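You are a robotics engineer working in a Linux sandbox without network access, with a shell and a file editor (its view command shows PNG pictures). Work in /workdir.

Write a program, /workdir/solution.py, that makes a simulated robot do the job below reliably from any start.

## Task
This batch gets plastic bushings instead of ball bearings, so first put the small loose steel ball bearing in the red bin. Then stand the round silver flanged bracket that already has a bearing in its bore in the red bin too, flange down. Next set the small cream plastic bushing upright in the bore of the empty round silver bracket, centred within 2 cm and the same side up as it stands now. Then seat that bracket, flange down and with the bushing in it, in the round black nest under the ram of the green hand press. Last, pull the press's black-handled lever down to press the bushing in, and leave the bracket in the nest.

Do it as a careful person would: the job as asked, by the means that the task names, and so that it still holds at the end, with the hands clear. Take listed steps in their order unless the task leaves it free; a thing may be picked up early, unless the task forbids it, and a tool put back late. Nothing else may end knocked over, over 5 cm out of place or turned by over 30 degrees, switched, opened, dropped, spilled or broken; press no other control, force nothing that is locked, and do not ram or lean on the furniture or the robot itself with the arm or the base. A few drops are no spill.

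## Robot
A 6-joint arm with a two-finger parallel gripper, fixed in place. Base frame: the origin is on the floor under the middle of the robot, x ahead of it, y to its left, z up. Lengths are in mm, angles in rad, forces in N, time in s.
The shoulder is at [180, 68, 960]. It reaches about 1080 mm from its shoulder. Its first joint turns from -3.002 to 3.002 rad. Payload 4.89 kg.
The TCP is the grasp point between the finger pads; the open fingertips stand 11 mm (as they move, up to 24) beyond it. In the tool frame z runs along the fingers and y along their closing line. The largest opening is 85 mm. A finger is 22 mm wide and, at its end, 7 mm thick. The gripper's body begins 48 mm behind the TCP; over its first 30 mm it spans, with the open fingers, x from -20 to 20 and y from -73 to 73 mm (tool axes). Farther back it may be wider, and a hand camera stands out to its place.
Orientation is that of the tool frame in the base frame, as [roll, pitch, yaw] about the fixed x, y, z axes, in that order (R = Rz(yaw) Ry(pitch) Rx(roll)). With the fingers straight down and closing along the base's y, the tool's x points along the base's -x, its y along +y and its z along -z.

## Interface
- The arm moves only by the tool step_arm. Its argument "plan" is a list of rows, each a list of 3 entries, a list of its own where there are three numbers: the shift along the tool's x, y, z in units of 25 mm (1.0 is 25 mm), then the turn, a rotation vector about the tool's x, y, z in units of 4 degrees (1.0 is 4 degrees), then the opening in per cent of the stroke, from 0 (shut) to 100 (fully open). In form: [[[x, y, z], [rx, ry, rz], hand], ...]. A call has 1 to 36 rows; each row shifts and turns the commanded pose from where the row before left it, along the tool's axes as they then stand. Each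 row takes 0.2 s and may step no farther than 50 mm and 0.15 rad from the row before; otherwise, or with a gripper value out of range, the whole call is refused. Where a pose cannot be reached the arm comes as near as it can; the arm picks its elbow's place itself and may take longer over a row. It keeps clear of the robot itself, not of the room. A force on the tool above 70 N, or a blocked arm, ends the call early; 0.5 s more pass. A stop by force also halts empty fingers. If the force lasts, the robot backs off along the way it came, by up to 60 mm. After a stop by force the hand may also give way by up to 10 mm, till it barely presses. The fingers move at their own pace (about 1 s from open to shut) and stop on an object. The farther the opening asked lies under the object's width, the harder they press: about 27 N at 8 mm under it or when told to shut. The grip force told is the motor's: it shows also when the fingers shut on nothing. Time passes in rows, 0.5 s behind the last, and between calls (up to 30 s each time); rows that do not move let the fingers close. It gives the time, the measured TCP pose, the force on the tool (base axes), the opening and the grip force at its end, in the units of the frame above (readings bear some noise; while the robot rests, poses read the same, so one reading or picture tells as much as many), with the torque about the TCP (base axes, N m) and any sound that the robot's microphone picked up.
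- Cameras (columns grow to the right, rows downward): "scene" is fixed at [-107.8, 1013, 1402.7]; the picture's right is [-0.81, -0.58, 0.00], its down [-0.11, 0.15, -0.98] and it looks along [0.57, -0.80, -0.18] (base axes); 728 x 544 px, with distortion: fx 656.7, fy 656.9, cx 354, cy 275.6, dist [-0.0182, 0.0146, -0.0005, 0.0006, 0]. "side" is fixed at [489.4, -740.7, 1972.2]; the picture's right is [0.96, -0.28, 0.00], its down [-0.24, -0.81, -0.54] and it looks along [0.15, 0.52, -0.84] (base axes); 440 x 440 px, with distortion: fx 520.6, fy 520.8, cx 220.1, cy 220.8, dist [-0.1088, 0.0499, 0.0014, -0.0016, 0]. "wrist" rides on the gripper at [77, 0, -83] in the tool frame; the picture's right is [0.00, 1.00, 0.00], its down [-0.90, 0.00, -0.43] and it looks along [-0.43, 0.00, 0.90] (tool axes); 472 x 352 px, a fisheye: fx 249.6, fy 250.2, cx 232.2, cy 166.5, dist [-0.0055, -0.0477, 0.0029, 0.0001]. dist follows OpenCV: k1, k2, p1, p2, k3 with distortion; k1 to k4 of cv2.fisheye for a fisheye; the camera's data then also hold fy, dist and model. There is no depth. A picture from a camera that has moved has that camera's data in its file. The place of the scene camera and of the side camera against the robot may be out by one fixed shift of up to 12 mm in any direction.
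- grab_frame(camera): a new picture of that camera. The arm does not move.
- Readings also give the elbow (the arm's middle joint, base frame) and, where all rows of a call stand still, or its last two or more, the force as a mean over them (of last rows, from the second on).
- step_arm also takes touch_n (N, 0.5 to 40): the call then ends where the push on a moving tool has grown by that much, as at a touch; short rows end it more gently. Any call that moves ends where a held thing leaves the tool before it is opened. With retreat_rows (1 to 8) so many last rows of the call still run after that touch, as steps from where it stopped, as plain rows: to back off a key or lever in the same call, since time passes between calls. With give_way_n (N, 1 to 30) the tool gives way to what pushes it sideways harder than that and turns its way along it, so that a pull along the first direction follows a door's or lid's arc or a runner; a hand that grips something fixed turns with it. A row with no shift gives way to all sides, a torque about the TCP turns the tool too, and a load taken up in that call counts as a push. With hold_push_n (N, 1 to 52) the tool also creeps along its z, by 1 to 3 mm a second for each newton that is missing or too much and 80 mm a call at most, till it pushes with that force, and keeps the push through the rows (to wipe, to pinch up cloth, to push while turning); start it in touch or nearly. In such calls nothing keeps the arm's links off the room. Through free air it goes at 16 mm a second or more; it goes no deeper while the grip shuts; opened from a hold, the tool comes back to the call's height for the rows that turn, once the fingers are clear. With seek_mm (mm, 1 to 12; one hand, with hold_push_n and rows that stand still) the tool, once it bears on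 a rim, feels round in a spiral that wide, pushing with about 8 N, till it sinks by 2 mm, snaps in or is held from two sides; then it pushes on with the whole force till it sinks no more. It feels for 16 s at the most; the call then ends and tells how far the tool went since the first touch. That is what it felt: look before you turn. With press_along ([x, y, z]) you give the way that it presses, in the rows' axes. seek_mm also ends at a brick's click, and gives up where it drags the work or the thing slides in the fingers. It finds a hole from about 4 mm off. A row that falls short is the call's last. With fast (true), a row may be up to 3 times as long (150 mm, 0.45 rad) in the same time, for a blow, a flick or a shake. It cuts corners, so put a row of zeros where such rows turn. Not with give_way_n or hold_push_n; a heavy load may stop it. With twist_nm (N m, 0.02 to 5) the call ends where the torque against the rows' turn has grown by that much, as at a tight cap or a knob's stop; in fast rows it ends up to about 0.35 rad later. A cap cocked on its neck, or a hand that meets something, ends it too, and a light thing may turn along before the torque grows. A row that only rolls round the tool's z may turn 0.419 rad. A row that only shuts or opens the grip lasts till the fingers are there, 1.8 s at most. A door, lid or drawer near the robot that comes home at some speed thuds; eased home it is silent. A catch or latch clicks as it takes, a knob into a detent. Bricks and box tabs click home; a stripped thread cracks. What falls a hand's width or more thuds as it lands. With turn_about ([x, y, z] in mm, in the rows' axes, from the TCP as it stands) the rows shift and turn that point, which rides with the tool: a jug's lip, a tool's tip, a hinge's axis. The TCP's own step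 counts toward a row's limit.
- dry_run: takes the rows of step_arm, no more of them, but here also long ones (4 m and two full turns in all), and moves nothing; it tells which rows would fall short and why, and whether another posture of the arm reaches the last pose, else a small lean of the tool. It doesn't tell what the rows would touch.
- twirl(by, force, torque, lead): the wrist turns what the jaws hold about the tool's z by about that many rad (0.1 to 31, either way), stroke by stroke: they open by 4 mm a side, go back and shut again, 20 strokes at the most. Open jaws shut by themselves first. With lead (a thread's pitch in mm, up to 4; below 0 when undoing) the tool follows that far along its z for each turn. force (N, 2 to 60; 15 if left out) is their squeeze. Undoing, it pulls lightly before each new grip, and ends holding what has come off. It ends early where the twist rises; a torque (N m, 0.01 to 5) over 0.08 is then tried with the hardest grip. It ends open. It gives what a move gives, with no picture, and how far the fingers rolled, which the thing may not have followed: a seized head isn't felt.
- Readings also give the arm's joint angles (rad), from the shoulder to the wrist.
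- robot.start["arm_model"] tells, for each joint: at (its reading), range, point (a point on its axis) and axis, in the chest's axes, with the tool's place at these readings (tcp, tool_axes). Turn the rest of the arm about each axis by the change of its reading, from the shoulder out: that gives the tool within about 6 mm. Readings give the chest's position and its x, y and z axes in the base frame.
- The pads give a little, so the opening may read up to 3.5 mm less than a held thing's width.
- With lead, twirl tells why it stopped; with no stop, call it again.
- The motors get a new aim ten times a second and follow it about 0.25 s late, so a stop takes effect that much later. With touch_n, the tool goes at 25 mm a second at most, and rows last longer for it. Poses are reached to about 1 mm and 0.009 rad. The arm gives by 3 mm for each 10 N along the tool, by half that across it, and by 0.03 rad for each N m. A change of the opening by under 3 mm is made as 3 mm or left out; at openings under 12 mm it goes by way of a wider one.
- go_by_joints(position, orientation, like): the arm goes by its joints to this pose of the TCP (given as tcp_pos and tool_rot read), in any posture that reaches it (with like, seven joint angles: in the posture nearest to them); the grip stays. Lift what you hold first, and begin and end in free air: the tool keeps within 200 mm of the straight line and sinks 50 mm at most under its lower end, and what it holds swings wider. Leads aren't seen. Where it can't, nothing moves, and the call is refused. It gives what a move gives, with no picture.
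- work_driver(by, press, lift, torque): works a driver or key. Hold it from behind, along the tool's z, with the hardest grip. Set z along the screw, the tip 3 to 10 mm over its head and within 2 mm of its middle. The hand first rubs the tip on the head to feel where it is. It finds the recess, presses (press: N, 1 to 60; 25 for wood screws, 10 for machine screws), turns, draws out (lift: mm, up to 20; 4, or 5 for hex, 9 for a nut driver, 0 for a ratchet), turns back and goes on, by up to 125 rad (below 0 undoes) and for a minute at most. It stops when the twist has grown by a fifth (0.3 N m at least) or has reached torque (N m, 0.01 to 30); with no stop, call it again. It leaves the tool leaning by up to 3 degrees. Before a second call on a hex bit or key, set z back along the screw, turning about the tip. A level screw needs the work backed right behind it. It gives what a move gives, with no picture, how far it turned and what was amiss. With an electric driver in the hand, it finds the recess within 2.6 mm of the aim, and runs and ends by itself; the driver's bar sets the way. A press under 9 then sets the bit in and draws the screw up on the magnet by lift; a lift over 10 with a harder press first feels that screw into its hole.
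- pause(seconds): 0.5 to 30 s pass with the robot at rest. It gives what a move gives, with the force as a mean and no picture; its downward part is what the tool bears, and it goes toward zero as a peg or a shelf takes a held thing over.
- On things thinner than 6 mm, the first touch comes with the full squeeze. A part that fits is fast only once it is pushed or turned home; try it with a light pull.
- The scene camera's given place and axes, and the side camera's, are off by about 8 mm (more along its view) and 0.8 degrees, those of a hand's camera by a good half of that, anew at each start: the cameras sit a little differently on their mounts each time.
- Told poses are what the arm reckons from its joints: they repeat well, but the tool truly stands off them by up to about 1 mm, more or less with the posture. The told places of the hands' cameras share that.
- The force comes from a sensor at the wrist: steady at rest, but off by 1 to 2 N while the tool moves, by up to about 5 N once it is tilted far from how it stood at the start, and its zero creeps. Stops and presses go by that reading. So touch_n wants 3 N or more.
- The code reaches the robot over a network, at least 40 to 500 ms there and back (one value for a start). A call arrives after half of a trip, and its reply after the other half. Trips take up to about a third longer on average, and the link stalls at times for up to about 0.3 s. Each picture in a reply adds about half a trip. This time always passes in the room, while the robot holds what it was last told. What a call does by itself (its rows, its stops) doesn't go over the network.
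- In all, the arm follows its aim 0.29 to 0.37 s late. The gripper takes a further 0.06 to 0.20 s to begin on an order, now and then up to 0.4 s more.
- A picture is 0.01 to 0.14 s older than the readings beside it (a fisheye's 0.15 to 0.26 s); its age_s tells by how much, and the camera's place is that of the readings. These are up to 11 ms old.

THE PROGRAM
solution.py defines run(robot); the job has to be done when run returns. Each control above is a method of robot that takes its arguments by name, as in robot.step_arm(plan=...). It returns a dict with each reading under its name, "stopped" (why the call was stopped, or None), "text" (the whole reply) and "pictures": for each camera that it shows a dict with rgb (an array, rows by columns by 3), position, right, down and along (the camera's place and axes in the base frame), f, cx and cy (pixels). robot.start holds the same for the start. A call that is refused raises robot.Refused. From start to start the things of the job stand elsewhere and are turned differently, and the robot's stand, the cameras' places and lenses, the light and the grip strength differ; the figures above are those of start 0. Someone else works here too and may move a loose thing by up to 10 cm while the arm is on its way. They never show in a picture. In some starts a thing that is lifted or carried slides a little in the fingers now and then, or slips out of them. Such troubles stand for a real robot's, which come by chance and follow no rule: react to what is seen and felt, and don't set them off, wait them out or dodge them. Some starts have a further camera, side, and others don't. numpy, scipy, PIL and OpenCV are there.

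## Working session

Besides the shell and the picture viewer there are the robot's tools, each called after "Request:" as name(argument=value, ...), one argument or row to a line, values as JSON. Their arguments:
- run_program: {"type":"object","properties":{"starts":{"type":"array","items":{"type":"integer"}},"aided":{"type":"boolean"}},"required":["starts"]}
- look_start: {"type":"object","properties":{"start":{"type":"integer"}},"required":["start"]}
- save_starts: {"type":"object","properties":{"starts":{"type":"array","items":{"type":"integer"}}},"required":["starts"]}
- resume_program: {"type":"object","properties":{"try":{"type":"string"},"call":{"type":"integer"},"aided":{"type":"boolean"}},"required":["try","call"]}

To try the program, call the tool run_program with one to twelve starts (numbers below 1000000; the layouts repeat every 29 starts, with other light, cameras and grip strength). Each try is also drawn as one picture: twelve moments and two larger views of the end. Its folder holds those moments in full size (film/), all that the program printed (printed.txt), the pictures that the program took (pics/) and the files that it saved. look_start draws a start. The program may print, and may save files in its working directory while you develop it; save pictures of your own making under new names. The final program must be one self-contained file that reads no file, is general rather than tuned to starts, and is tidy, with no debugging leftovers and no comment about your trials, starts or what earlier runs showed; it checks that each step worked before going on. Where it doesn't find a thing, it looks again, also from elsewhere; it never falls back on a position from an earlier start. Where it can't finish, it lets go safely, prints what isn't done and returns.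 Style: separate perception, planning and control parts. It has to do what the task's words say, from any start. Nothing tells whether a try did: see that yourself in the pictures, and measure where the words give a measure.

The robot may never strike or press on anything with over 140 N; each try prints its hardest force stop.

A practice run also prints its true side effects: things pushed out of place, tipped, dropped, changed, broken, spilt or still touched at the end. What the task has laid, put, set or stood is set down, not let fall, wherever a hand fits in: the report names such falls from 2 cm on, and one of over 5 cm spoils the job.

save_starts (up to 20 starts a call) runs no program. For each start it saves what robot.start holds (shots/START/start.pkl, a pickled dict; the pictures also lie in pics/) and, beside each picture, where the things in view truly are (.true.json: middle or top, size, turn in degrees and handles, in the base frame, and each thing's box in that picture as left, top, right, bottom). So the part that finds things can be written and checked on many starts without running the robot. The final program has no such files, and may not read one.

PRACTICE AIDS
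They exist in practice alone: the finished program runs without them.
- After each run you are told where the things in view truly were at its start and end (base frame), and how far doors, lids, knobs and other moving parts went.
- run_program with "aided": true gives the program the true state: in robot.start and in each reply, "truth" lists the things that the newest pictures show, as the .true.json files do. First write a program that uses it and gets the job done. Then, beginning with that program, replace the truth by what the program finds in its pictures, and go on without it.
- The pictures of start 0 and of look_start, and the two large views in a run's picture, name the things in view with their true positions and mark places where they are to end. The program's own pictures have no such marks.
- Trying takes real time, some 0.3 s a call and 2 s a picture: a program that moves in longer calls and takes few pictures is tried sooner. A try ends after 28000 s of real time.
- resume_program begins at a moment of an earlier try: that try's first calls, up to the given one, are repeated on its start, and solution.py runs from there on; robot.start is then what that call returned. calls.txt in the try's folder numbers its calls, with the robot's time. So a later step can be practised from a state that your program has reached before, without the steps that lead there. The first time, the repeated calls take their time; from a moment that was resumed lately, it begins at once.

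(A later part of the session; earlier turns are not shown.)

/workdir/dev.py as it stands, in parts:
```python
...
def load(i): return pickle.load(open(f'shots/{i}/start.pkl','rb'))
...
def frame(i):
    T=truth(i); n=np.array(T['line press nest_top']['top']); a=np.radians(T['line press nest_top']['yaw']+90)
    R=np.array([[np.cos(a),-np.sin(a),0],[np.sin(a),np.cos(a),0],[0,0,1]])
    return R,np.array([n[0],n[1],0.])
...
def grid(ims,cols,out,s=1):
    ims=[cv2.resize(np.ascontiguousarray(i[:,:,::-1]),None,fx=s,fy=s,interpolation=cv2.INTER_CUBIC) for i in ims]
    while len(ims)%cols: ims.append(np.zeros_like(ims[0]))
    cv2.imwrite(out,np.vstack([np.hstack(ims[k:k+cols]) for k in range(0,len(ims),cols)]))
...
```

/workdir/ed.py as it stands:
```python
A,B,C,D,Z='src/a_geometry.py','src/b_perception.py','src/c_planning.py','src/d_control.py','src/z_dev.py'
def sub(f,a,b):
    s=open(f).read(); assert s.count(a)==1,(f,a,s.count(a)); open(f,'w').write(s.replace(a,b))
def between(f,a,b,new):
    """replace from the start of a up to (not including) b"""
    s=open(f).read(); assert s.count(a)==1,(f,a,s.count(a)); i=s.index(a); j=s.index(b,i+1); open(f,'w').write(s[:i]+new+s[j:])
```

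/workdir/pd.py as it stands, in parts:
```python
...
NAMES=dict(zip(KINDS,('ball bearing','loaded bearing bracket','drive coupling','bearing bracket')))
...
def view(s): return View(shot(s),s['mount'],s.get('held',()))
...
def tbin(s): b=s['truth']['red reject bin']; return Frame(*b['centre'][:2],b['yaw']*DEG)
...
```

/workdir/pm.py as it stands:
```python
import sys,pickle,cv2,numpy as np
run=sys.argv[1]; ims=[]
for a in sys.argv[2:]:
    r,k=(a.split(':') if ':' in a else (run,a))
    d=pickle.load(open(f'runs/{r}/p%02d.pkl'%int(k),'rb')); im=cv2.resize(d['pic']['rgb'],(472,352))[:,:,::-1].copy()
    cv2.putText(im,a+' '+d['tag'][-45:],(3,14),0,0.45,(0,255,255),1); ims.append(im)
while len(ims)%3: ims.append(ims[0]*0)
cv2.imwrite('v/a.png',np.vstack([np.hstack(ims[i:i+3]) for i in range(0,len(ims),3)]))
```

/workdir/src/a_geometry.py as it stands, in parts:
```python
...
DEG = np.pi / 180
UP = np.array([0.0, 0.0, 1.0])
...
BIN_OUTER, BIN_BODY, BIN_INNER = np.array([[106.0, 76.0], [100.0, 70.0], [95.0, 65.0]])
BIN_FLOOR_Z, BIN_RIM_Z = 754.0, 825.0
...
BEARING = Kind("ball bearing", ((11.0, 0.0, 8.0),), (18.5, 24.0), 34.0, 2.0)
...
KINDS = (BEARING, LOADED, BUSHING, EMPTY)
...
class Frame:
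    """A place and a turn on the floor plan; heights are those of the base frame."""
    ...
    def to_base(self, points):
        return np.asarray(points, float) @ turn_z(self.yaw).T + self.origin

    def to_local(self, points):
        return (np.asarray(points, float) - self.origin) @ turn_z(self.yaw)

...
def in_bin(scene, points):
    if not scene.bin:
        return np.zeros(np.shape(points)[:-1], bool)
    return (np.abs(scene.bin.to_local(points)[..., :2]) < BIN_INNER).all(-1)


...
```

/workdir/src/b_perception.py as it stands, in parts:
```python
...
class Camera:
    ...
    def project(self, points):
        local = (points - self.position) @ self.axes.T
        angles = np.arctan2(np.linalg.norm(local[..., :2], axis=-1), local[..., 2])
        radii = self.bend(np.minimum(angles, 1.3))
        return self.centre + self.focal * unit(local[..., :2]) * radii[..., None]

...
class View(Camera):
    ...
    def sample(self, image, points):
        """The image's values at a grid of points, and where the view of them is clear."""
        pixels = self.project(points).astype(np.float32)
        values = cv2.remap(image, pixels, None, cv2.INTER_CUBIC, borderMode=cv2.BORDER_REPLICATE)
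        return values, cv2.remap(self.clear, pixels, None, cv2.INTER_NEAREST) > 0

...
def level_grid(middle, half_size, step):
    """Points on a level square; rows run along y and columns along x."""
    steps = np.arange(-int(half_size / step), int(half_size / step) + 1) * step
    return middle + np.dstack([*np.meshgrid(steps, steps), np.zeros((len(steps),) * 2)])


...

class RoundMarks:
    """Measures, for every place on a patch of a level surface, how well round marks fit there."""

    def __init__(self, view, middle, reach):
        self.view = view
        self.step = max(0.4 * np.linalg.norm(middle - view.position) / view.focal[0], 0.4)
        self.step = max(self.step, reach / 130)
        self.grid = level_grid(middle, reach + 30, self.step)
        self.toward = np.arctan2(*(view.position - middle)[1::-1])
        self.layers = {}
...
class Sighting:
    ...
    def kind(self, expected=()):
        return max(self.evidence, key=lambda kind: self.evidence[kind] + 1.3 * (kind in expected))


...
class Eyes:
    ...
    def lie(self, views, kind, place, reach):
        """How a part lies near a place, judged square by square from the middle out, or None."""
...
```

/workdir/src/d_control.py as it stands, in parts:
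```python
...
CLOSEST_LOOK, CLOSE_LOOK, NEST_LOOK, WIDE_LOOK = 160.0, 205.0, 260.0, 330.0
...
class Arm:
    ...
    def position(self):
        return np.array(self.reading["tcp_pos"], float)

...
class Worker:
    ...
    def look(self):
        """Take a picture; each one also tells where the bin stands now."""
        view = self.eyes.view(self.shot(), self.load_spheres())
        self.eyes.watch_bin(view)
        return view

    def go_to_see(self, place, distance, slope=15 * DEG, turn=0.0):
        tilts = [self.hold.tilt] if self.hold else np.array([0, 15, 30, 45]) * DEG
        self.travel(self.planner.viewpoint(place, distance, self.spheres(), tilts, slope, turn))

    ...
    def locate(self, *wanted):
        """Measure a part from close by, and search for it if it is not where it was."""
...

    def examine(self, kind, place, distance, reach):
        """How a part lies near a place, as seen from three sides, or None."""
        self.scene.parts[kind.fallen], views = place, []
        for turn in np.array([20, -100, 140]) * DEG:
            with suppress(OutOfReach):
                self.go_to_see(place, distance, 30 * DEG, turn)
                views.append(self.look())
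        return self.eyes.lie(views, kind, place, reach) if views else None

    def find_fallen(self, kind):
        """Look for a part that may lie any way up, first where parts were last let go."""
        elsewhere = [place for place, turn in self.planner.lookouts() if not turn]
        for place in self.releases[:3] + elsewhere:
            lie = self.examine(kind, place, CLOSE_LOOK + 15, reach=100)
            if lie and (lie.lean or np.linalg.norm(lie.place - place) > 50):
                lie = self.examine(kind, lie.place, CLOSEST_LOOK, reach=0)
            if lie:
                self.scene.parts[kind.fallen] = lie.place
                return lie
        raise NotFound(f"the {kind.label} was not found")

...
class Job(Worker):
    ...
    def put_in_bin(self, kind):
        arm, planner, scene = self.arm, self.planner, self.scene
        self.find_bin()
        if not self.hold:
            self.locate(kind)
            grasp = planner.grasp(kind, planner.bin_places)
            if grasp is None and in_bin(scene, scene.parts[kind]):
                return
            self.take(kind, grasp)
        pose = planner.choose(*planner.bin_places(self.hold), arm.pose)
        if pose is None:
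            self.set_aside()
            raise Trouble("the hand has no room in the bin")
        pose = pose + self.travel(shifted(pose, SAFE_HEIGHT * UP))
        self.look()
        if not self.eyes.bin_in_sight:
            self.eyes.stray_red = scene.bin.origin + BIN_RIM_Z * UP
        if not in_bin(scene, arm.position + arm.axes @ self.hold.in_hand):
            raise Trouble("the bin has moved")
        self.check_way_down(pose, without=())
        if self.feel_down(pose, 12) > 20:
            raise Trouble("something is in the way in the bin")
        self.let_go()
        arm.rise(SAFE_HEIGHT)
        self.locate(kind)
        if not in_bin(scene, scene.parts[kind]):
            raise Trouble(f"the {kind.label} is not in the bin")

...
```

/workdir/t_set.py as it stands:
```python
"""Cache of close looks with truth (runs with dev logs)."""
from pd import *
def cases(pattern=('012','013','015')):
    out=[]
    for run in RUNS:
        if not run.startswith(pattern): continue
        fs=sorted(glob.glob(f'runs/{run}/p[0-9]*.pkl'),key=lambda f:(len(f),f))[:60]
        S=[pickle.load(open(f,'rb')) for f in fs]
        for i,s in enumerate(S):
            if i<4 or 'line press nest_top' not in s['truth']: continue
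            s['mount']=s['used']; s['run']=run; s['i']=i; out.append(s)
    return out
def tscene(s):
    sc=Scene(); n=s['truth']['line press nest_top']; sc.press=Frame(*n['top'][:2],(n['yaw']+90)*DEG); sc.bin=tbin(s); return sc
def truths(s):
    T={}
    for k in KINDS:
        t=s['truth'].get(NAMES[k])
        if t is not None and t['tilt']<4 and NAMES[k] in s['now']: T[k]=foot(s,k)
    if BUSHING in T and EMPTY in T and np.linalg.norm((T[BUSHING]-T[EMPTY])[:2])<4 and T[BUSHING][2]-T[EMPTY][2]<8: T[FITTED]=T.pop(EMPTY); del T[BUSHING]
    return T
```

View /workdir/v/a.png

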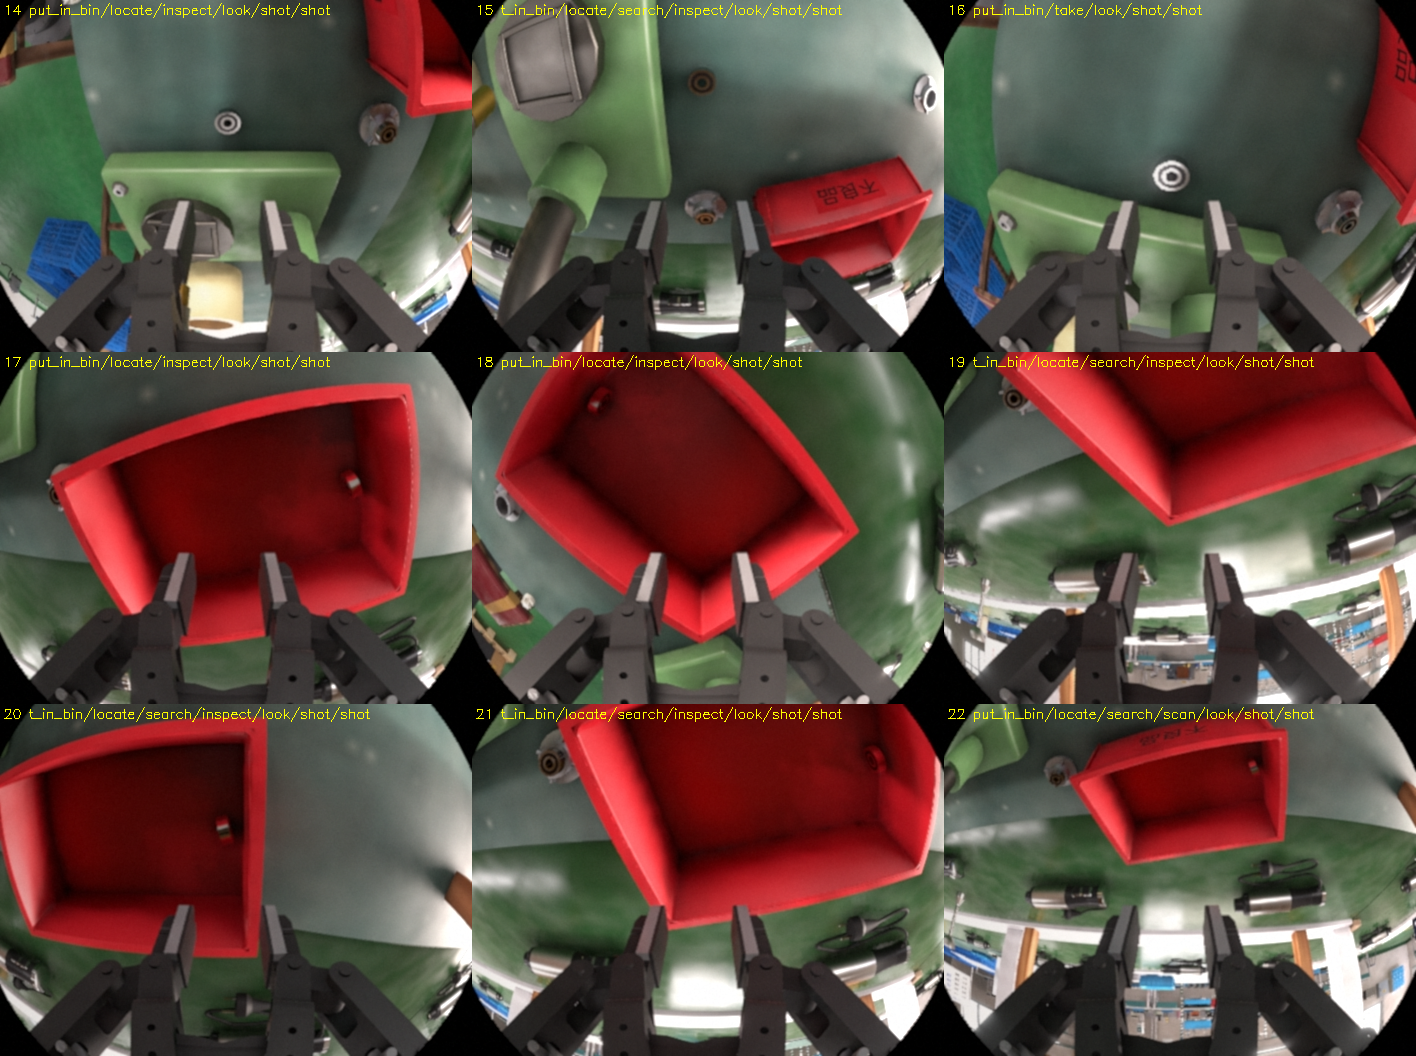

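```bash
cd /workdir && grep -n "LIE\|TROUBLE\|NUDGE" runs/028_start112/notes.txt | cut -c1-200; ls runs | sed 's/_start.*//' | sort | uniq -c | tr '\n' ' '; cat t_lie.py; cat t_drop.py; cat dev.py | head -60; python - <<'E'
import pickle
d=pickle.load(open('runs/028_start112/p17.pkl','rb'))
for k,v in d['truth'].items(): print(k,v)
E
```

```text
18:34 TROUBLE the fingers have lost their hold
28:50 TROUBLE the fingers have lost their hold
130:182 TROUBLE the ball bearing was not found
131:189 p84 LIE ball bearing 3 100 None true 90 [190. 363. 764.] True
132:196 p87 LIE ball bearing 3 100 None true 90 [190. 363. 764.] True
133:202 p90 LIE ball bearing 3 100 None true 90 [190. 363. 764.] True
134:208 p93 LIE ball bearing 3 100 None true 90 [190. 363. 764.] True
135:215 p96 LIE ball bearing 3 100 None true 90 [190. 363. 764.] True
136:221 p99 LIE ball bearing 3 100 None true 90 [190. 363. 764.] True
137:227 p102 LIE ball bearing 3 100 None true 90 [190. 363. 764.] True
138:233 p105 LIE ball bearing 3 100 None true 90 [190. 363. 764.] True
139:240 p108 LIE ball bearing 3 100 None true 90 [190. 363. 764.] True
140:247 p111 LIE ball bearing 3 100 (45, 0.71, [-83.5, -335.8, ('TILT', 90)]) true 90 [190. 363. 764.] True
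141:253 p114 LIE ball bearing 3 0 None true 90 [190. 363. 764.] True
142:259 p117 LIE ball bearing 3 100 (90, 0.83, [-29.2, -758.7, ('TILT', 90)]) true 90 [190. 363. 764.] True
143:263 p119 LIE ball bearing 2 0 (90, 0.74, [-28.1, -758.9, ('TILT', 90)]) true 90 [190. 363. 764.] True
145:263 TROUBLE the hand has no room to reach the ball bearing
146:270 p122 LIE ball bearing 3 100 None true 90 [190. 363. 764.] True
147:276 p125 LIE ball bearing 3 100 (90, 0.71, [-269.3, -117.3, ('TILT', 90)]) true 90 [190. 363. 764.] True
148:283 p128 LIE ball bearing 3 0 None true 90 [190. 363. 764.] True
149:290 p131 LIE ball bearing 3 100 None true 90 [190. 363. 764.] True
150:296 p134 LIE ball bearing 3 100 None true 90 [190. 363. 764.] True
151:303 p137 LIE ball bearing 3 100 None true 90 [190. 363. 764.] True
152:310 p140 LIE ball bearing 3 100 None true 90 [190. 363. 764.] True
153:317 p143 LIE ball bearing 3 100 None true 90 [190. 363. 764.] True
154:323 p146 LIE ball bearing 3 100 None true 90 [190. 363. 764.] True
155:329 p149 LIE ball bearing 3 100 None true 90 [190. 363. 764.] True
156:336 p152 LIE ball bearing 3 100 (45, 0.68, [-83.5, -335.2, ('TILT', 90)]) true 90 [190. 363. 764.] True
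157:342 p155 LIE ball bearing 3 0 None true 90 [190. 363. 764.] True
158:348 p158 LIE ball bearing 3 100 (90, 0.87, [-33.7, -730.1, ('TILT', 90)]) true 90 [190. 363. 764.] True
159:354 p161 LIE ball bearing 3 0 (90, 0.92, [-34.0, -730.6, ('TILT', 90)]) true 90 [190. 363. 764.] True
161:354 TROUBLE the hand has no room to reach the ball bearing
      1 003       1 004       1 005       1 006       6 007       1 008       1 009       6 010       4 011      12 012      12 013      12 014      12 015       1 016      12 017      10 018      12 019       6 020       1 021       1 022       8 023      12 024       6 025       4 026      12 027      12 028       1 sol_012.py       1 sol_013.py       1 sol_014.py       1 sol_015.py       1 sol_019.py       1 sol_024.py from t_drop import *
from multiprocessing import Pool
def sets():
    out=[(c['run'],c['kind'],c['S'][1:4]) for c in drops() if not(c['run']=='017_start138' and c['kind'] is BUSHING)]
    for d in sorted(glob.glob('runs/018*')):
        seen=set()
        for l in open(d+'/notes.txt'):
            m=re.match(r'\d+ p(\d+) LIE (.*?) 3 (\d+) .*true (\d+) \[(.*)\]',l)
            if not m or m[3]!='0': continue
            key=(m[2],m[4],m[5])
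            if key in seen or len(seen)>5: continue
            seen.add(key); S=[pickle.load(open(f'{d}/p%02d.pkl'%i,'rb')) for i in range(int(m[1])-2,int(m[1])+1)]
            for s in S: s['mount']=s['used']
            P=np.array(S[-1]['truth'][NAMES[LAB[m[2]]]]['centre'],float)
            if all(np.linalg.norm(view(s).position-P)<270 for s in S): out.append((d[5:],LAB[m[2]],S))
    return out
def one(c):
    run,k,S=c; t=S[-1]['truth'][NAMES[k]]; P=np.array(t['centre'],float); sc=tscene(S[-1]); R=RestingPoses(k); F=[]
    mid=P*[1,1,0]+resting_height(sc,P)*UP
    for s in S:
        v=view(s); grid=level_grid(mid+R.level*UP,7+R.half*R.step,R.step); light,e,clear=v.edges(grid,R.step); pl=lambda e:np.dstack([e.real,e.imag]).astype(np.float32)
        logs=np.log(cv2.GaussianBlur(s['pic']['rgb'].astype(np.float32),(0,0),.7)+12); col=v.sample(logs.max(2)-logs.min(2),grid)[0]; g=v.sample(v.greenness,grid)[0]; mn=v.sample(logs.min(2),grid)[0]
        f=[]
        for rims,ax in zip(R.rims,R.axes):
            patch,o=R.drawing(rims,ax,v.position-mid); N=lambda im:cv2.matchTemplate(im,patch,cv2.TM_CCOEFF_NORMED)
            f.append([cv2.matchTemplate(pl(e),pl(o),cv2.TM_CCORR),N(light),N(-col),N(-g),N(mn),N(light-3*col),N(light-4*g)])
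        F.append(f)
    return dict(run=run,k=k.label[:5],tilt=t['tilt'],bin=bool(in_bin(sc,P)),F=np.mean(F,0).astype(np.float16),lean=np.degrees(np.arccos(R.axes[:,2].clip(-1,1))),axes=R.axes)
if __name__=='__main__':
    cv2.setNumThreads(1)
    with Pool(2) as p: pickle.dump(p.map(one,sets(),1),open('v/lie.pkl','wb'))
from t_set import *
import re
LAB={k.label:k for k in KINDS}
def drops(pat='017*'):
    out=[]
    for d in sorted(glob.glob('runs/'+pat)):
        cur=None
        for l in open(d+'/notes.txt'):
            w=l.split()
            if len(w)>1 and w[1]=='DROP': cur=dict(run=d[5:],kind=LAB[' '.join(w[2:4]) if w[2]!='bushing' else 'bushing'],S=[]); out.append(cur)
            if len(w)>1 and w[1]=='VIEW':
                s=pickle.load(open(f'{d}/p%02d.pkl'%int(w[2]),'rb')); s['mount']=s['used']; cur['S'].append(s)
    for c in out: c['t']=c['S'][-1]['truth'][NAMES[c['kind']]]
    return out
if __name__=='__main__':
    D=drops(); 
    for name,sel in (('a',[c for c in D if c['kind'] is BUSHING]),('b',[c for c in D if c['kind'] is not BUSHING and c['t']['tilt']>5])):
        rows=[]
        for c in sel:
            print(c['run'],c['kind'].label,c['t']['tilt'],[s['truth'][NAMES[c['kind']]]['centre'] for s in c['S']][::2],[round(np.linalg.norm(view(s).position-c['t']['centre'])) for s in c['S']])
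            ims=[crop(s,np.array(s['truth'][NAMES[c['kind']]]['centre']),22 if name=='a' else 42,130) for s in c['S']]
            rows.append(np.hstack(ims+[ims[0]*0]*(5-len(ims))))
        if len(rows)%2: rows.append(rows[0]*0)
        h=len(rows)//2; cv2.imwrite(f'v/{name}.png',np.hstack([np.vstack(rows[:h]),np.vstack(rows[h:])])[:,:,::-1])
import pickle, json, glob, numpy as np, cv2
def load(i): return pickle.load(open(f'shots/{i}/start.pkl','rb'))
def truth(i):
    T={}
    for f in glob.glob(f'shots/{i}/pics/*.true.json'):
        for t in json.load(open(f))['things']:
            T[t['name']+('_top' if 'top' in t else '')]=t
    return T
def frame(i):
    T=truth(i); n=np.array(T['line press nest_top']['top']); a=np.radians(T['line press nest_top']['yaw']+90)
    R=np.array([[np.cos(a),-np.sin(a),0],[np.sin(a),np.cos(a),0],[0,0,1]])
    return R,np.array([n[0],n[1],0.])
def K(p): return np.array([[p['f'],0,p['cx']],[0,p['fy'],p['cy']],[0,0,1.]])
def Rc(p): return np.array([p['right'],p['down'],p['along']])
def proj(p,P):
    P=np.atleast_2d(np.asarray(P,float)); c=(P-np.array(p['position']))@Rc(p).T
    if p['model']=='fisheye':
        r=np.hypot(c[:,0],c[:,1]); th=np.arctan2(r,c[:,2]); k=p['dist']
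        d=th*(1+k[0]*th**2+k[1]*th**4+k[2]*th**6+k[3]*th**8)/np.maximum(r,1e-9)
        return np.c_[p['cx']+p['f']*d*c[:,0],p['cy']+p['fy']*d*c[:,1]]
    return cv2.projectPoints(c,np.zeros(3),np.zeros(3),K(p),np.array(p['dist'],float))[0][:,0]
def ray(p,uv):
    uv=np.array(uv,float).reshape(-1,1,2)
    if p['model']=='fisheye': n=cv2.fisheye.undistortPoints(uv,K(p),np.array(p['dist'],float))[:,0]
    else: n=cv2.undistortPoints(uv,K(p),np.array(p['dist'],float))[:,0]
    d=np.c_[n,np.ones(len(n))]@Rc(p); return d/np.linalg.norm(d,axis=1,keepdims=True)
def inroom(i,p):
    R,o=frame(i); q=dict(p); q['position']=R.T@(np.array(p['position'])-o)
    for k in('right','down','along'): q[k]=R.T@np.array(p[k])
    return q
def tri(obs):
    A=np.zeros((3,3));b=np.zeros(3)
    for p,uv in obs:
        d=ray(p,uv)[0]; M=np.eye(3)-np.outer(d,d); A+=M; b+=M@p['position']
    X=np.linalg.solve(A,b); return X.round(0),[np.round(proj(p,X)[0]-uv,1).tolist() for p,uv in obs]
def pk(run,n):
    r=pickle.load(open(f'runs/{run}/{n}.pkl','rb')); return list(r['pictures'].values())[0]
def grid(ims,cols,out,s=1):
    ims=[cv2.resize(np.ascontiguousarray(i[:,:,::-1]),None,fx=s,fy=s,interpolation=cv2.INTER_CUBIC) for i in ims]
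    while len(ims)%cols: ims.append(np.zeros_like(ims[0]))
    cv2.imwrite(out,np.vstack([np.hstack(ims[k:k+cols]) for k in range(0,len(ims),cols)]))
def planeview(p,o,ex,ey,xr,yr,s,step=20,img=None):
    xs=np.arange(xr[0],xr[1],1/s); ys=np.arange(yr[0],yr[1],1/s)
    X,Y=np.meshgrid(xs,ys); P=np.array(o,float)+X.reshape(-1,1)*np.array(ex)+Y.reshape(-1,1)*np.array(ey)
    uv=proj(p,P).astype(np.float32).reshape(*X.shape,2)
    im=cv2.remap(p['rgb'] if img is None else img,uv[...,0],uv[...,1],cv2.INTER_CUBIC)
    if step:
        for x in range(-2000,2000,step):
            if xr[0]<=x<xr[1]:
                c=int((x-xr[0])*s); im[::4,c]=(255,255,0); cv2.putText(im,str(x),(c+1,10),0,0.35,(255,0,0),1)
            if yr[0]<=x<yr[1]:
                c=int((x-yr[0])*s); im[c,::4]=(255,255,0); cv2.putText(im,str(x),(0,c-1),0,0.35,(255,0,0),1)
    return im
from scipy.spatial.transform import Rotation as Rot
def corr(p,x):
    q=dict(p); R=Rc(p); q['position']=np.array(p['position'])+R.T@x[:3]
    R2=Rot.from_rotvec(np.radians(x[3:6])).as_matrix().T@R
    q['right'],q['down'],q['along']=R2; return q
def intool(run,n):
    r=pickle.load(open(f'runs/{run}/{n}.pkl','rb')); p=r['pictures']['wrist']; t,R,w=r['pose']; q=dict(p)
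ball bearing {'name': 'ball bearing', 'centre': [931.0, -18.0, 764.0], 'size': [22.0, 21.0, 8.0], 'yaw': -151.0, 'tilt': 90, 'foot_top_z': [751.0, 778.0]}
red reject bin {'name': 'red reject bin', 'centre': [950.0, -98.0, 787.0], 'size': [200.0, 140.0, 75.0], 'yaw': -75.0, 'tilt': 0, 'foot_top_z': [750.0, 825.0]}
loaded bearing bracket {'name': 'loaded bearing bracket', 'centre': [934.0, -266.0, 758.0], 'size': [48.0, 46.0, 16.0], 'yaw': 60.0, 'tilt': 0, 'foot_top_z': [750.0, 766.0]}
red reject bin_top {'name': 'red reject bin', 'top': [950.0, -98.0, 753.0], 'size': [190.0, 130.0], 'yaw': -75.0}
drive coupling {'name': 'drive coupling', 'centre': [660.0, -134.0, 758.0], 'size': [20.0, 20.0, 16.0], 'yaw': 176.0, 'tilt': 0, 'foot_top_z': [750.0, 766.0]}
bearing bracket {'name': 'bearing bracket', 'centre': [767.0, -20.0, 758.0], 'size': [48.0, 46.0, 16.0], 'yaw': 106.0, 'tilt': 0, 'foot_top_z': [750.0, 766.0]}
line press nest_top {'name': 'line press nest', 'top': [740.0, -380.0, 800.0], 'size': [54.0, 54.0], 'yaw': -90.0}
line press lever {'name': 'line press lever', 'centre': [799.0, -434.0, 1265.0], 'handles': [[814.0, -435.0, 1350.0]], 'moves': 'turns', 'axis': [0.0, -1.0, 0.0], 'pivot': [770.0, -380.0, 1100.0], 'now': -0.0, 'shut_open': [0.0, 100.0]}
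line press ram {'name': 'line press ram', 'centre': [740.0, -380.0, 1025.0], 'moves': 'slides', 'axis': [0.0, 0.0, -1.0], 'now': 0.0, 'shut_open': [0.0, 40.0]}
tape roll {'name': 'tape roll', 'centre': [750.0, -575.0, 774.0], 'size': [110.0, 110.0, 48.0], 'yaw': 180.0, 'tilt': 0, 'foot_top_z': [750.0, 798.0]}
tape roll_2 {'name': 'tape roll', 'centre': [750.0, -575.0, 822.0], 'size': [110.0, 110.0, 48.0], 'yaw': -150.0, 'tilt': 0, 'foot_top_z': [798.0, 846.0]}
ball bearing_2 {'name': 'ball bearing', 'centre': [934.0, -266.0, 768.0], 'moves': 'slides', 'axis': [0.0, 0.0, -1.0], 'now': 0.0, 'shut_open': [0.0, 6.0]}
voltage source power switch {'name': 'voltage source power switch', 'centre': [936.0, -325.0, 1326.0], 'handles': [[931.0, -325.0, 1324.0]], 'moves': 'turns', 'axis': [0.0, 1.0, 0.0], 'pivot': [949.0, -325.0, 1332.0], 'now': -0.0, 'shut_open': [0.0, 50.0]}
power meter power switch {'name': 'power meter power switch', 'centre': [936.0, 230.0, 1326.0], 'handles': [[931.0, 230.0, 1324.0]], 'moves': 'turns', 'axis': [0.0, 1.0, 0.0], 'pivot': [949.0, 230.0, 1332.0], 'now': -0.0, 'shut_open': [0.0, 50.0]}
mains plug {'name': 'mains plug', 'centre': [1159.0, 64.0, 756.0], 'size': [36.0, 31.0, 63.0], 'yaw': 10.0, 'tilt': 90, 'foot_top_z': [732.0, 779.0]}
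mains cord {'name': 'mains cord', 'centre': [1194.0, 119.0, 745.0], 'corners': [[1208.0, 21.0, 743.0], [1220.0, 20.0, 743.0], [1216.0, 215.0, 767.0], [1151.0, 182.0, 743.0]], 'top_z': 767.0}
corded motor unit {'name': 'corded motor unit', 'centre': [1269.0, 130.0, 768.0], 'size': [57.0, 54.0, 226.0], 'yaw': -170.0, 'tilt': 90, 'foot_top_z': [739.0, 798.0]}
voltage source dial {'name': 'voltage source dial', 'centre': [937.0, -485.0, 1332.0], 'handles': [[935.0, -485.0, 1332.0]], 'moves': 'turns', 'axis': [1.0, 0.0, 0.0], 'pivot': [949.0, -485.0, 1332.0], 'now': 0.0, 'shut_open': [0.0, 240.0]}
corded motor unit_2 {'name': 'corded motor unit', 'centre': [1251.0, -380.0, 768.0], 'size': [57.0, 54.0, 226.0], 'yaw': -175.0, 'tilt': 90, 'foot_top_z': [739.0, 798.0]}
```

```bash
cd /workdir && cat t_set.py; python pm.py 028_start112 82 83 84 118 119 159 160 161 111
```

```text
"""Cache of close looks with truth (runs with dev logs)."""
from pd import *
def cases(pattern=('012','013','015')):
    out=[]
    for run in RUNS:
        if not run.startswith(pattern): continue
        fs=sorted(glob.glob(f'runs/{run}/p[0-9]*.pkl'),key=lambda f:(len(f),f))[:60]
        S=[pickle.load(open(f,'rb')) for f in fs]
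        for i,s in enumerate(S):
            if i<4 or 'line press nest_top' not in s['truth']: continue
            s['mount']=s['used']; s['run']=run; s['i']=i; out.append(s)
    return out
def tscene(s):
    sc=Scene(); n=s['truth']['line press nest_top']; sc.press=Frame(*n['top'][:2],(n['yaw']+90)*DEG); sc.bin=tbin(s); return sc
def truths(s):
    T={}
    for k in KINDS:
        t=s['truth'].get(NAMES[k])
        if t is not None and t['tilt']<4 and NAMES[k] in s['now']: T[k]=foot(s,k)
    if BUSHING in T and EMPTY in T and np.linalg.norm((T[BUSHING]-T[EMPTY])[:2])<4 and T[BUSHING][2]-T[EMPTY][2]<8: T[FITTED]=T.pop(EMPTY); del T[BUSHING]
    return T
```

View /workdir/v/a.png

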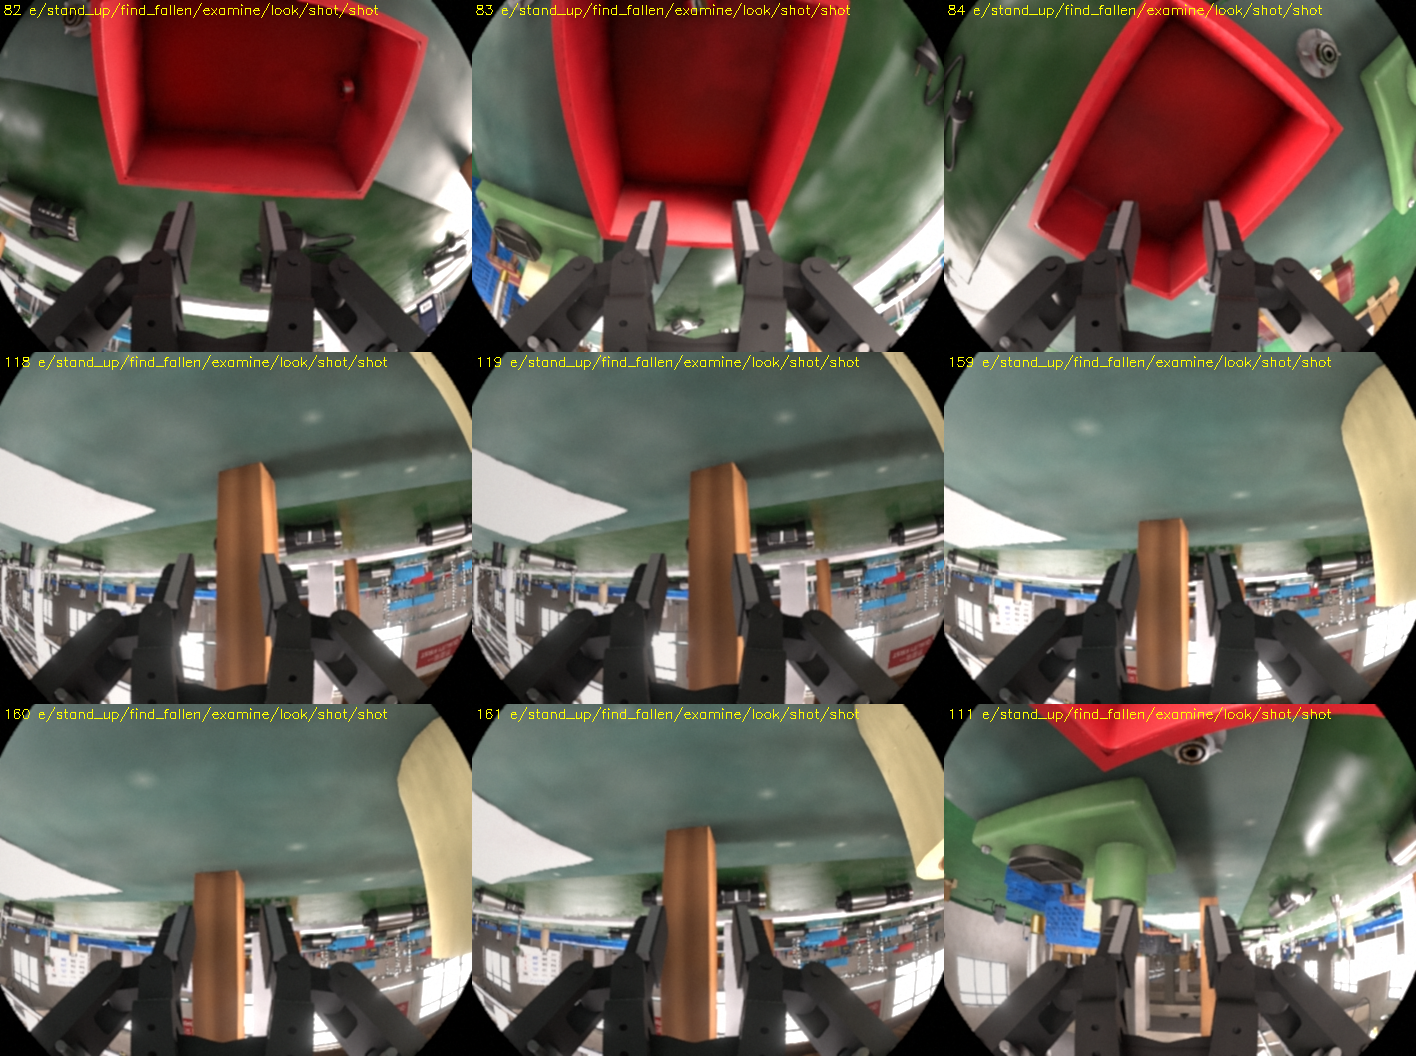

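```bash
cd /workdir && cat pd.py | head -30; cat > t_blob.py <<'E'
from pd import *
from t_set import tscene
from scipy.ndimage import median_filter
from multiprocessing import Pool
def marks(v,frame,mode):
    local=level_grid((BIN_FLOOR_Z+6)*UP,BIN_INNER[0]+30,1.5); grid=frame.to_base(local)
    rim=frame.to_local(grid+(v.position-grid)*(BIN_RIM_Z-grid[...,2:])/(v.position[2]-grid[...,2:]))
    out={}
    for name,im in (('red',v.red),('light',v.light),('rn',v.redness)):
        x,clear=v.sample(im,grid)
        res=np.minimum(*(np.abs(x-median_filter(x,size)) for size in ((1,31),(31,1))))
        ok=clear&(np.abs(rim[...,:2])<BIN_INNER-3).all(-1)&(np.abs(local[...,:2])<BIN_INNER-2).all(-1)
        out[name]=cv2.blur(res*ok,(11,11))*ok
    return local,out,ok
def one(f):
    s=pickle.load(open(f,'rb'))
    if 'line press nest_top' not in s['truth'] or 'red reject bin_top' not in s['truth'] or len(s['held']): return
    s['mount']=s['used']; fr=tbin(s); v=view(s); e=fr.to_local(v.position)
    if not (abs(e[0])<130 and abs(e[1])<110 and e[2]>900 and e[2]<1110): return
    sc=tscene(s); inside={k.label:fr.to_local(s['truth'][NAMES[k]]['centre']) for k in KINDS if NAMES[k] in s['truth'] and in_bin(sc,s['truth'][NAMES[k]]['centre'])}
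    if set(inside)-{'ball bearing'}: return
    rng=np.random.default_rng(len(f)); fr2=Frame(fr.x+rng.normal(0,1.5),fr.y+rng.normal(0,1.5),fr.yaw+rng.normal(0,.012))
    local,out,ok=marks(v,fr2,0); r=dict(f=f,seen=ok.sum()*2.25/(190*130),eye=e.round(),b=inside.get('ball bearing'))
    if r['b'] is not None:
        near=np.linalg.norm((local-r['b'])[...,:2],axis=2)<12; r['vis']=ok[near].mean(); r['tilt']=s['truth']['ball bearing']['tilt']
    for k,m in out.items():
        r[k]=m.max(); r[k+'_at']=local[np.unravel_index(m.argmax(),m.shape)][:2]
    return r
if __name__=='__main__':
    cv2.setNumThreads(1)
    fs=[f for p in ('012','013','015','024','025','026','027','028') for f in glob.glob(f'runs/{p}_*/p[0-9]*.pkl')]
    with Pool(2) as p: R=[r for r in p.map(one,fs,20) if r]
    pickle.dump(R,open('v/blob.pkl','wb'))
    E=[r for r in R if r['b'] is None]; U=[r for r in R if r['b'] is not None and r['vis']>.6 and r['tilt']<10]; T=[r for r in R if r['b'] is not None and r['vis']>.6 and r['tilt']>10]
    print(len(fs),len(E),len(U),len(T))
    for k in('red','light','rn'):
        print(k,'empty',np.percentile([r[k] for r in E],[50,90,99,100]).round(3),'upright',np.percentile([r[k] for r in U],[0,1,10,50]).round(3),'edge',np.sort([r[k] for r in T]).round(3))
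E
time python t_blob.py
```

```text
import glob,pickle,sys,os,time,dev
for f in ('a_geometry','b_perception','c_planning'): exec(compile(open(f'src/{f}.py').read(),f,'exec'))
np.set_printoptions(suppress=True,precision=2,linewidth=170)
NAMES=dict(zip(KINDS,('ball bearing','loaded bearing bracket','drive coupling','bearing bracket')))
RUNS=sorted(os.path.dirname(f)[5:] for f in glob.glob('runs/*/p05.pkl'))
_c={}
def shots(run):
    if run not in _c:
        S=[pickle.load(open(f,'rb')) for f in sorted(glob.glob(f'runs/{run}/p[0-9]*.pkl'),key=lambda f:(len(f),f))[:140]]
        op=[shot(s) for s in S[:6] if s['width']>84]; m,q=find_mount(op)
        for s in S: s['mount']=m; s['q']=q; s['run']=run
        _c[run]=S
    return _c[run]
def shot(s): return Shot(s['pic'],s['position'],s['axes'],s['width'])
def view(s): return View(shot(s),s['mount'],s.get('held',()))
def startview(i):
    s=dev.load(i); return View(Shot(s['pictures']['wrist'],np.array(s['tcp_pos']),Rotation.from_euler('xyz',s['tool_rot']).as_matrix(),85.),np.zeros(6))
def startpress(i): R,o=dev.frame(i); return Frame(o[0],o[1],np.arctan2(R[1,0],R[0,0]))
def foot(s,k):
    t=s['truth'].get(NAMES[k]); return None if t is None else np.array([*t['centre'][:2],t['foot_top_z'][0]],float)
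def tpress(s): n=s['truth'].get('line press nest_top') or shots(s['run'])[3]['truth']['line press nest_top']; return Frame(*n['top'][:2],(n['yaw']+90)*DEG)
def tbin(s): b=s['truth']['red reject bin']; return Frame(*b['centre'][:2],b['yaw']*DEG)
def crop(s,P,half=32,size=150):
    v=view(s); uv=v.project(P); r=half*v.focal[0]/np.linalg.norm(P-v.position)
    M=np.array([[2*r/size,0,uv[0]-r],[0,2*r/size,uv[1]-r]]); return dev.gam(cv2.warpAffine(s['pic']['rgb'],M,(size,size),flags=cv2.INTER_CUBIC|cv2.WARP_INVERSE_MAP),.8)
2697 37 80 21
red empty [0.1  0.13 0.17 0.18] upright [0.15 0.2  0.29 0.49] edge [0.12 0.15 0.15 0.17 0.19 0.19 0.19 0.2  0.22 0.22 0.23 0.24 0.24 0.25 0.26 0.29 0.33 0.33 0.34 0.37 0.37]
light empty [0.05 0.07 0.1  0.1 ] upright [0.19 0.2  0.21 0.25] edge [0.11 0.15 0.17 0.17 0.19 0.23 0.26 0.27 0.31 0.32 0.36 0.38 0.38 0.39 0.39 0.5  0.5  0.52 0.52 0.52 0.56]
rn empty [0.06 0.09 0.1  0.1 ] upright [0.17 0.48 0.66 0.8 ] edge [0.05 0.07 0.08 0.08 0.09 0.11 0.14 0.18 0.23 0.26 0.31 0.38 0.4  0.4  0.43 0.45 0.49 0.5  0.5  0.51 0.52]
real	0m22.806s
user	0m35.903s
sys	0m7.670s
```

```bash
cd /workdir && cat > t_blob2.py <<'E'
from t_blob import *
R=pickle.load(open('v/blob.pkl','rb'))
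E=sorted([r for r in R if r['b'] is None],key=lambda r:-r['light'])[:8]; T=sorted([r for r in R if r['b'] is not None and r['vis']>.6 and r['tilt']>10],key=lambda r:r['light'])[:8]
ims=[]
for r in E+T:
    s=pickle.load(open(r['f'],'rb')); s['mount']=s['used']; v=view(s); fr=tbin(s); local,out,ok=marks(v,fr,0)
    im=cv2.remap(s['pic']['rgb'],v.project(fr.to_base(local)).astype(np.float32),None,cv2.INTER_CUBIC); im=dev.gam(im)[:,:,::-1].copy()
    m=np.dstack([np.clip(out['light']*1500,0,255).astype(np.uint8)]*3); m[~ok]=(80,0,0)
    im=np.hstack([im,m])[20:-20]; cv2.putText(im,r['f'][5:-4]+' %.2f'%r['light'],(2,10),0,.4,(0,255,255),1); ims.append(im)
    print(r['f'],r['eye'],round(r['seen'],2),r['light_at'],r['b'])
cv2.imwrite('v/a.png',np.vstack([np.hstack(ims[i:i+4]) for i in range(0,16,4)]))
E
python t_blob2.py
```

```text
runs/027_start227/p08.pkl [ 82.   8. 950.] 0.91 [-84.  54.] None
runs/015_start119/p10.pkl [-53. -16. 950.] 0.92 [ 84. -54.] None
runs/013_start5/p10.pkl [-56. -31. 959.] 0.93 [82.5 54. ] None
runs/015_start116/p09.pkl [-77. -64. 954.] 0.92 [ 84.  -52.5] None
runs/015_start117/p05.pkl [  95.  101. 1063.] 0.84 [-84.   43.5] None
runs/024_start221/p09.pkl [130.  -2. 941.] 0.75 [-84.  54.] None
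runs/015_start117/p08.pkl [-31. -50. 954.] 0.48 [-84. -54.] None
runs/015_start117/p29.pkl [ 129.  -16. 1070.] 0.83 [-84.  54.] None
runs/028_start112/p149.pkl [ 52.  -6. 969.] 0.92 [-81.    7.5] [-82.19   2.35 764.  ]
runs/028_start112/p120.pkl [ 71. -70. 952.] 0.83 [-84.    7.5] [-82.19   2.35 764.  ]
runs/028_start112/p21.pkl [ 39. -60. 931.] 0.84 [-81.   -4.5] [-82.19   2.35 764.  ]
runs/028_start112/p108.pkl [ 81.  23. 962.] 0.89 [-81.   9.] [-82.19   2.35 764.  ]
runs/028_start112/p40.pkl [ 18. -43. 931.] 0.79 [-82.5   3. ] [-82.19   2.35 764.  ]
runs/028_start112/p49.pkl [ 43. -80. 929.] 0.84 [-84.  -6.] [-82.19   2.35 764.  ]
runs/028_start112/p57.pkl [ 24. -56. 930.] 0.83 [-84.  -3.] [-82.19   2.35 764.  ]
runs/028_start112/p121.pkl [-101.  -31.  933.] 0.74 [-76.5   9. ] [-82.19   2.35 764.  ]
```

View /workdir/v/a.png

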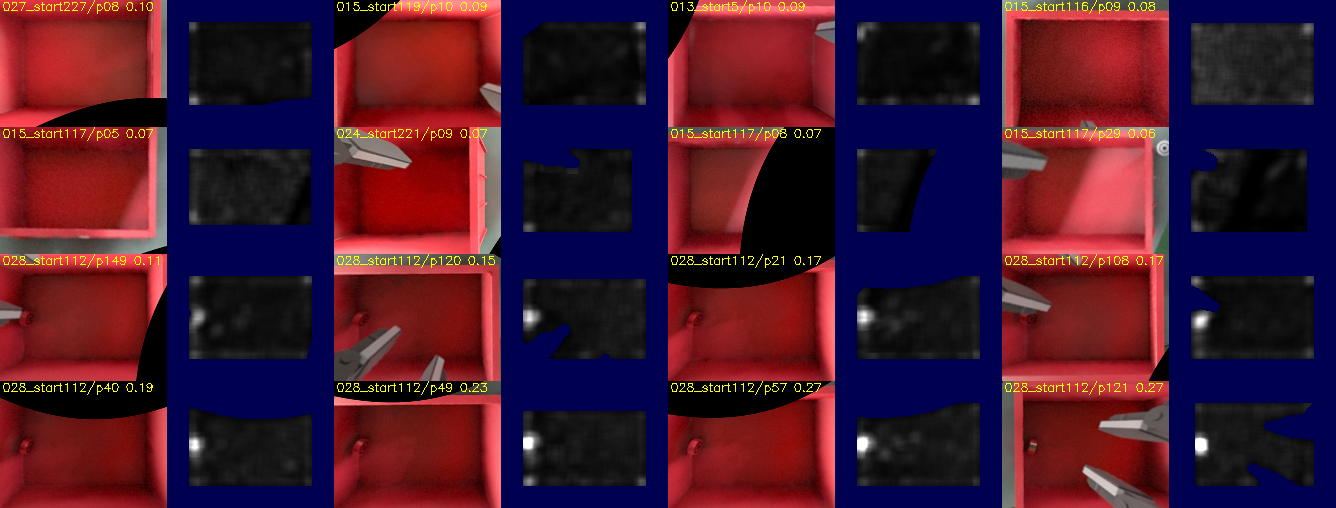

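```bash
cd /workdir && python - <<'E'
s=open('t_blob.py').read()
a=s.index("    for name,im in"); b=s.index("    return local,out,ok")
s=s[:a]+'''    light,clear=v.sample(v.light,grid); rn=v.sample(v.redness,grid)[0]; red=v.sample(v.red,grid)[0]
    ok=clear&(np.abs(rim[...,:2])<BIN_INNER-5).all(-1)&(np.abs(local[...,:2])<BIN_INNER-2).all(-1)
    th=lambda x,n:cv2.morphologyEx(cv2.GaussianBlur(x,(0,0),.8),cv2.MORPH_TOPHAT,np.ones((n,n)))
    for name,x in (('light',th(light,9)),('red',th(red,9)),('rn',th(-rn,15)),('l15',th(light,15)),('lr',th(light-rn,15)),('lr9',th(light-rn,9))):
        m=cv2.blur(x*ok,(7,7))*ok; out[name]=m-(np.median(m[ok]) if ok.any() else 0)
'''+s[b:]
s=s.replace("('red','light','rn'):","('red','light','rn','l15','lr','lr9'):").replace("abs(e[0])<130 and abs(e[1])<110","abs(e[0])<150 and abs(e[1])<130")
open('t_blob.py','w').write(s)
E
python t_blob.py
```

```text
2697 56 81 21
red empty [0.03 0.04 0.06 0.06] upright [0.05 0.06 0.11 0.16] edge [0.05 0.29 0.34 0.47 0.48 0.49 0.5  0.51 0.51 0.54 0.58 0.58 0.59 0.6  0.6  0.61 0.65 0.67 0.67 0.68 0.79]
light empty [0.04 0.07 0.14 0.17] upright [0.07 0.08 0.09 0.2 ] edge [0.03 0.18 0.25 0.42 0.49 0.59 0.59 0.68 0.7  0.72 0.74 0.74 0.79 0.85 0.91 0.91 0.95 0.99 1.04 1.11 1.14]
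rn empty [0.19 0.29 0.35 0.36] upright [0.77 0.78 0.91 1.11] edge [0.19 0.25 0.25 0.28 0.31 0.32 0.34 0.44 0.51 0.62 0.65 0.76 0.88 0.99 1.02 1.06 1.06 1.09 1.13 1.17 1.17]
l15 empty [0.07 0.12 0.17 0.19] upright [0.07 0.08 0.11 0.22] edge [0.08 0.26 0.3  0.47 0.52 0.66 0.71 0.73 0.74 0.75 0.77 0.82 0.82 0.87 0.94 0.95 0.96 1.   1.13 1.16 1.18]
lr empty [0.14 0.23 0.42 0.49] upright [0.7  0.73 0.95 1.13] edge [0.15 0.18 0.21 0.39 0.49 0.65 0.74 1.05 1.06 1.36 1.4  1.45 1.52 1.65 1.67 1.84 1.85 2.03 2.06 2.07 2.09]
lr9 empty [0.1  0.14 0.33 0.41] upright [0.25 0.29 0.55 0.99] edge [0.09 0.12 0.17 0.34 0.46 0.58 0.62 0.95 1.04 1.21 1.25 1.31 1.34 1.51 1.55 1.62 1.69 1.77 1.85 1.89 2.03]
```

```bash
cd /workdir && rm -rf src_bak7 && cp -r src src_bak7 && python - <<'E'
from ed import *
sub(B,'''class RoundMarks:
''','''def find_glint(views, bin_frame):
    """The place of a small bright or pale spot on the smooth red floor of the bin, or None."""
    floor = level_grid((BIN_FLOOR_Z + 6) * UP, BIN_OUTER[0] + 15, 1.5)
    grid, glints, count = bin_frame.to_base(floor), 0.0, 0
    for view in views:
        spots, eye = 0.0, bin_frame.to_local(view.position)
        for image in (3 * view.red, -view.redness):
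            values, clear = view.sample(cv2.GaussianBlur(image, (0, 0), 1.2), grid)
            spots = np.maximum(spots, cv2.morphologyEx(values, cv2.MORPH_TOPHAT, np.ones((13, 13))))
        rim = floor + (eye - floor) * (BIN_RIM_Z - floor[..., 2:]) / (eye - floor)[..., 2:]
        clear &= (np.maximum(np.abs(rim) + 5, np.abs(floor))[..., :2] < BIN_INNER - 2).all(-1)
        if clear.any():
            glints, count = glints + clear * (spots - np.median(spots[clear])), count + clear
    glints = cv2.blur(np.ones(floor.shape[:2]) * glints / np.maximum(count, 2), (7, 7))
    x, y, _ = grid[np.unravel_index(np.argmax(glints), glints.shape)]
    return np.array([x, y, BIN_FLOOR_Z]) if glints.max() > 0.4 else None


class RoundMarks:
''')
between(D,'''    def examine(self''','''    def find_fallen''','''    def look_around(self, place, distance, slope):
        """Views of a place from three sides."""
        views = []
        for turn in np.array([20, -100, 140]) * DEG:
            with suppress(OutOfReach):
                self.go_to_see(place, distance, slope, turn)
                views.append(self.look())
        return views

    def examine(self, kind, place, distance, reach):
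        """How a part lies near a place, or None."""
        self.scene.parts[kind.fallen] = place
        views = self.look_around(place, distance, 30 * DEG)
        return self.eyes.lie(views, kind, place, reach) if views else None

    def lies_in_bin(self, kind):
        """Whether a missing part lies, any way up, in the bin that was empty before."""
        scene = self.scene
        views = self.look_around(scene.bin.origin + BIN_FLOOR_Z * UP, NEST_LOOK, 5 * DEG)
        place = find_glint(views, scene.bin)
        if place is not None:
            scene.parts[kind.fallen] = place
        return place is not None

''')
sub(D,'''        if not self.hold:
            self.locate(kind)
            grasp = planner.grasp(kind, planner.bin_places)
''','''        if not self.hold:
            if kind is BEARING and kind not in scene.parts and self.lies_in_bin(kind):
                return
            self.locate(kind)
            grasp = planner.grasp(kind, planner.bin_places)
''')
E
cat > t_glint.py <<'E'
from pd import *
import itertools,collections
exec(open('src/b_perception.py').read().split('def find_glint')[1].split('class RoundMarks')[0].join(['def fg','']).replace("return np.array([x, y, BIN_FLOOR_Z]) if glints.max() > 0.4 else None","return np.array([x,y]),glints.max()"))
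R=pickle.load(open('v/blob.pkl','rb')); out=collections.defaultdict(list)
for r in R:
    s=pickle.load(open(r['f'],'rb')); s['mount']=s['used']; fr=tbin(s); v=view(s)
    p,g=fg([v,v],fr); k='empty' if r['b'] is None else 'hid' if r['vis']<.8 else 'edge' if r['tilt']>10 else 'flat'
    out[k].append(round(g,2))
    if k in('edge','flat') and np.linalg.norm(p-fr.to_base(r['b'])[:2])>14: print('off',r['f'],g)
for k,v in out.items(): print(k,len(v),np.sort(v)[:22] if k!='empty' else np.sort(v)[-22:])
E
python t_glint.py
```

```text
flat 81 [0.82 0.83 0.84 0.86 0.86 0.86 0.87 0.9  0.9  0.91 0.91 0.92 0.92 0.92 0.92 0.93 0.94 0.95 0.95 0.95 0.96 0.96]
empty 56 [0.17 0.18 0.19 0.19 0.19 0.19 0.2  0.2  0.2  0.2  0.21 0.21 0.21 0.22 0.22 0.23 0.23 0.23 0.23 0.23 0.29 0.34]
hid 30 [0.   0.   0.   0.   0.   0.05 0.06 0.06 0.09 0.12 0.13 0.13 0.15 0.15 0.15 0.16 0.16 0.16 0.17 0.17 0.18 0.18]
edge 21 [0.6  1.48 1.57 1.67 1.73 1.73 1.8  1.81 1.85 1.87 1.87 1.88 2.02 2.03 2.06 2.1  2.11 2.2  2.21 2.31 2.51]
```

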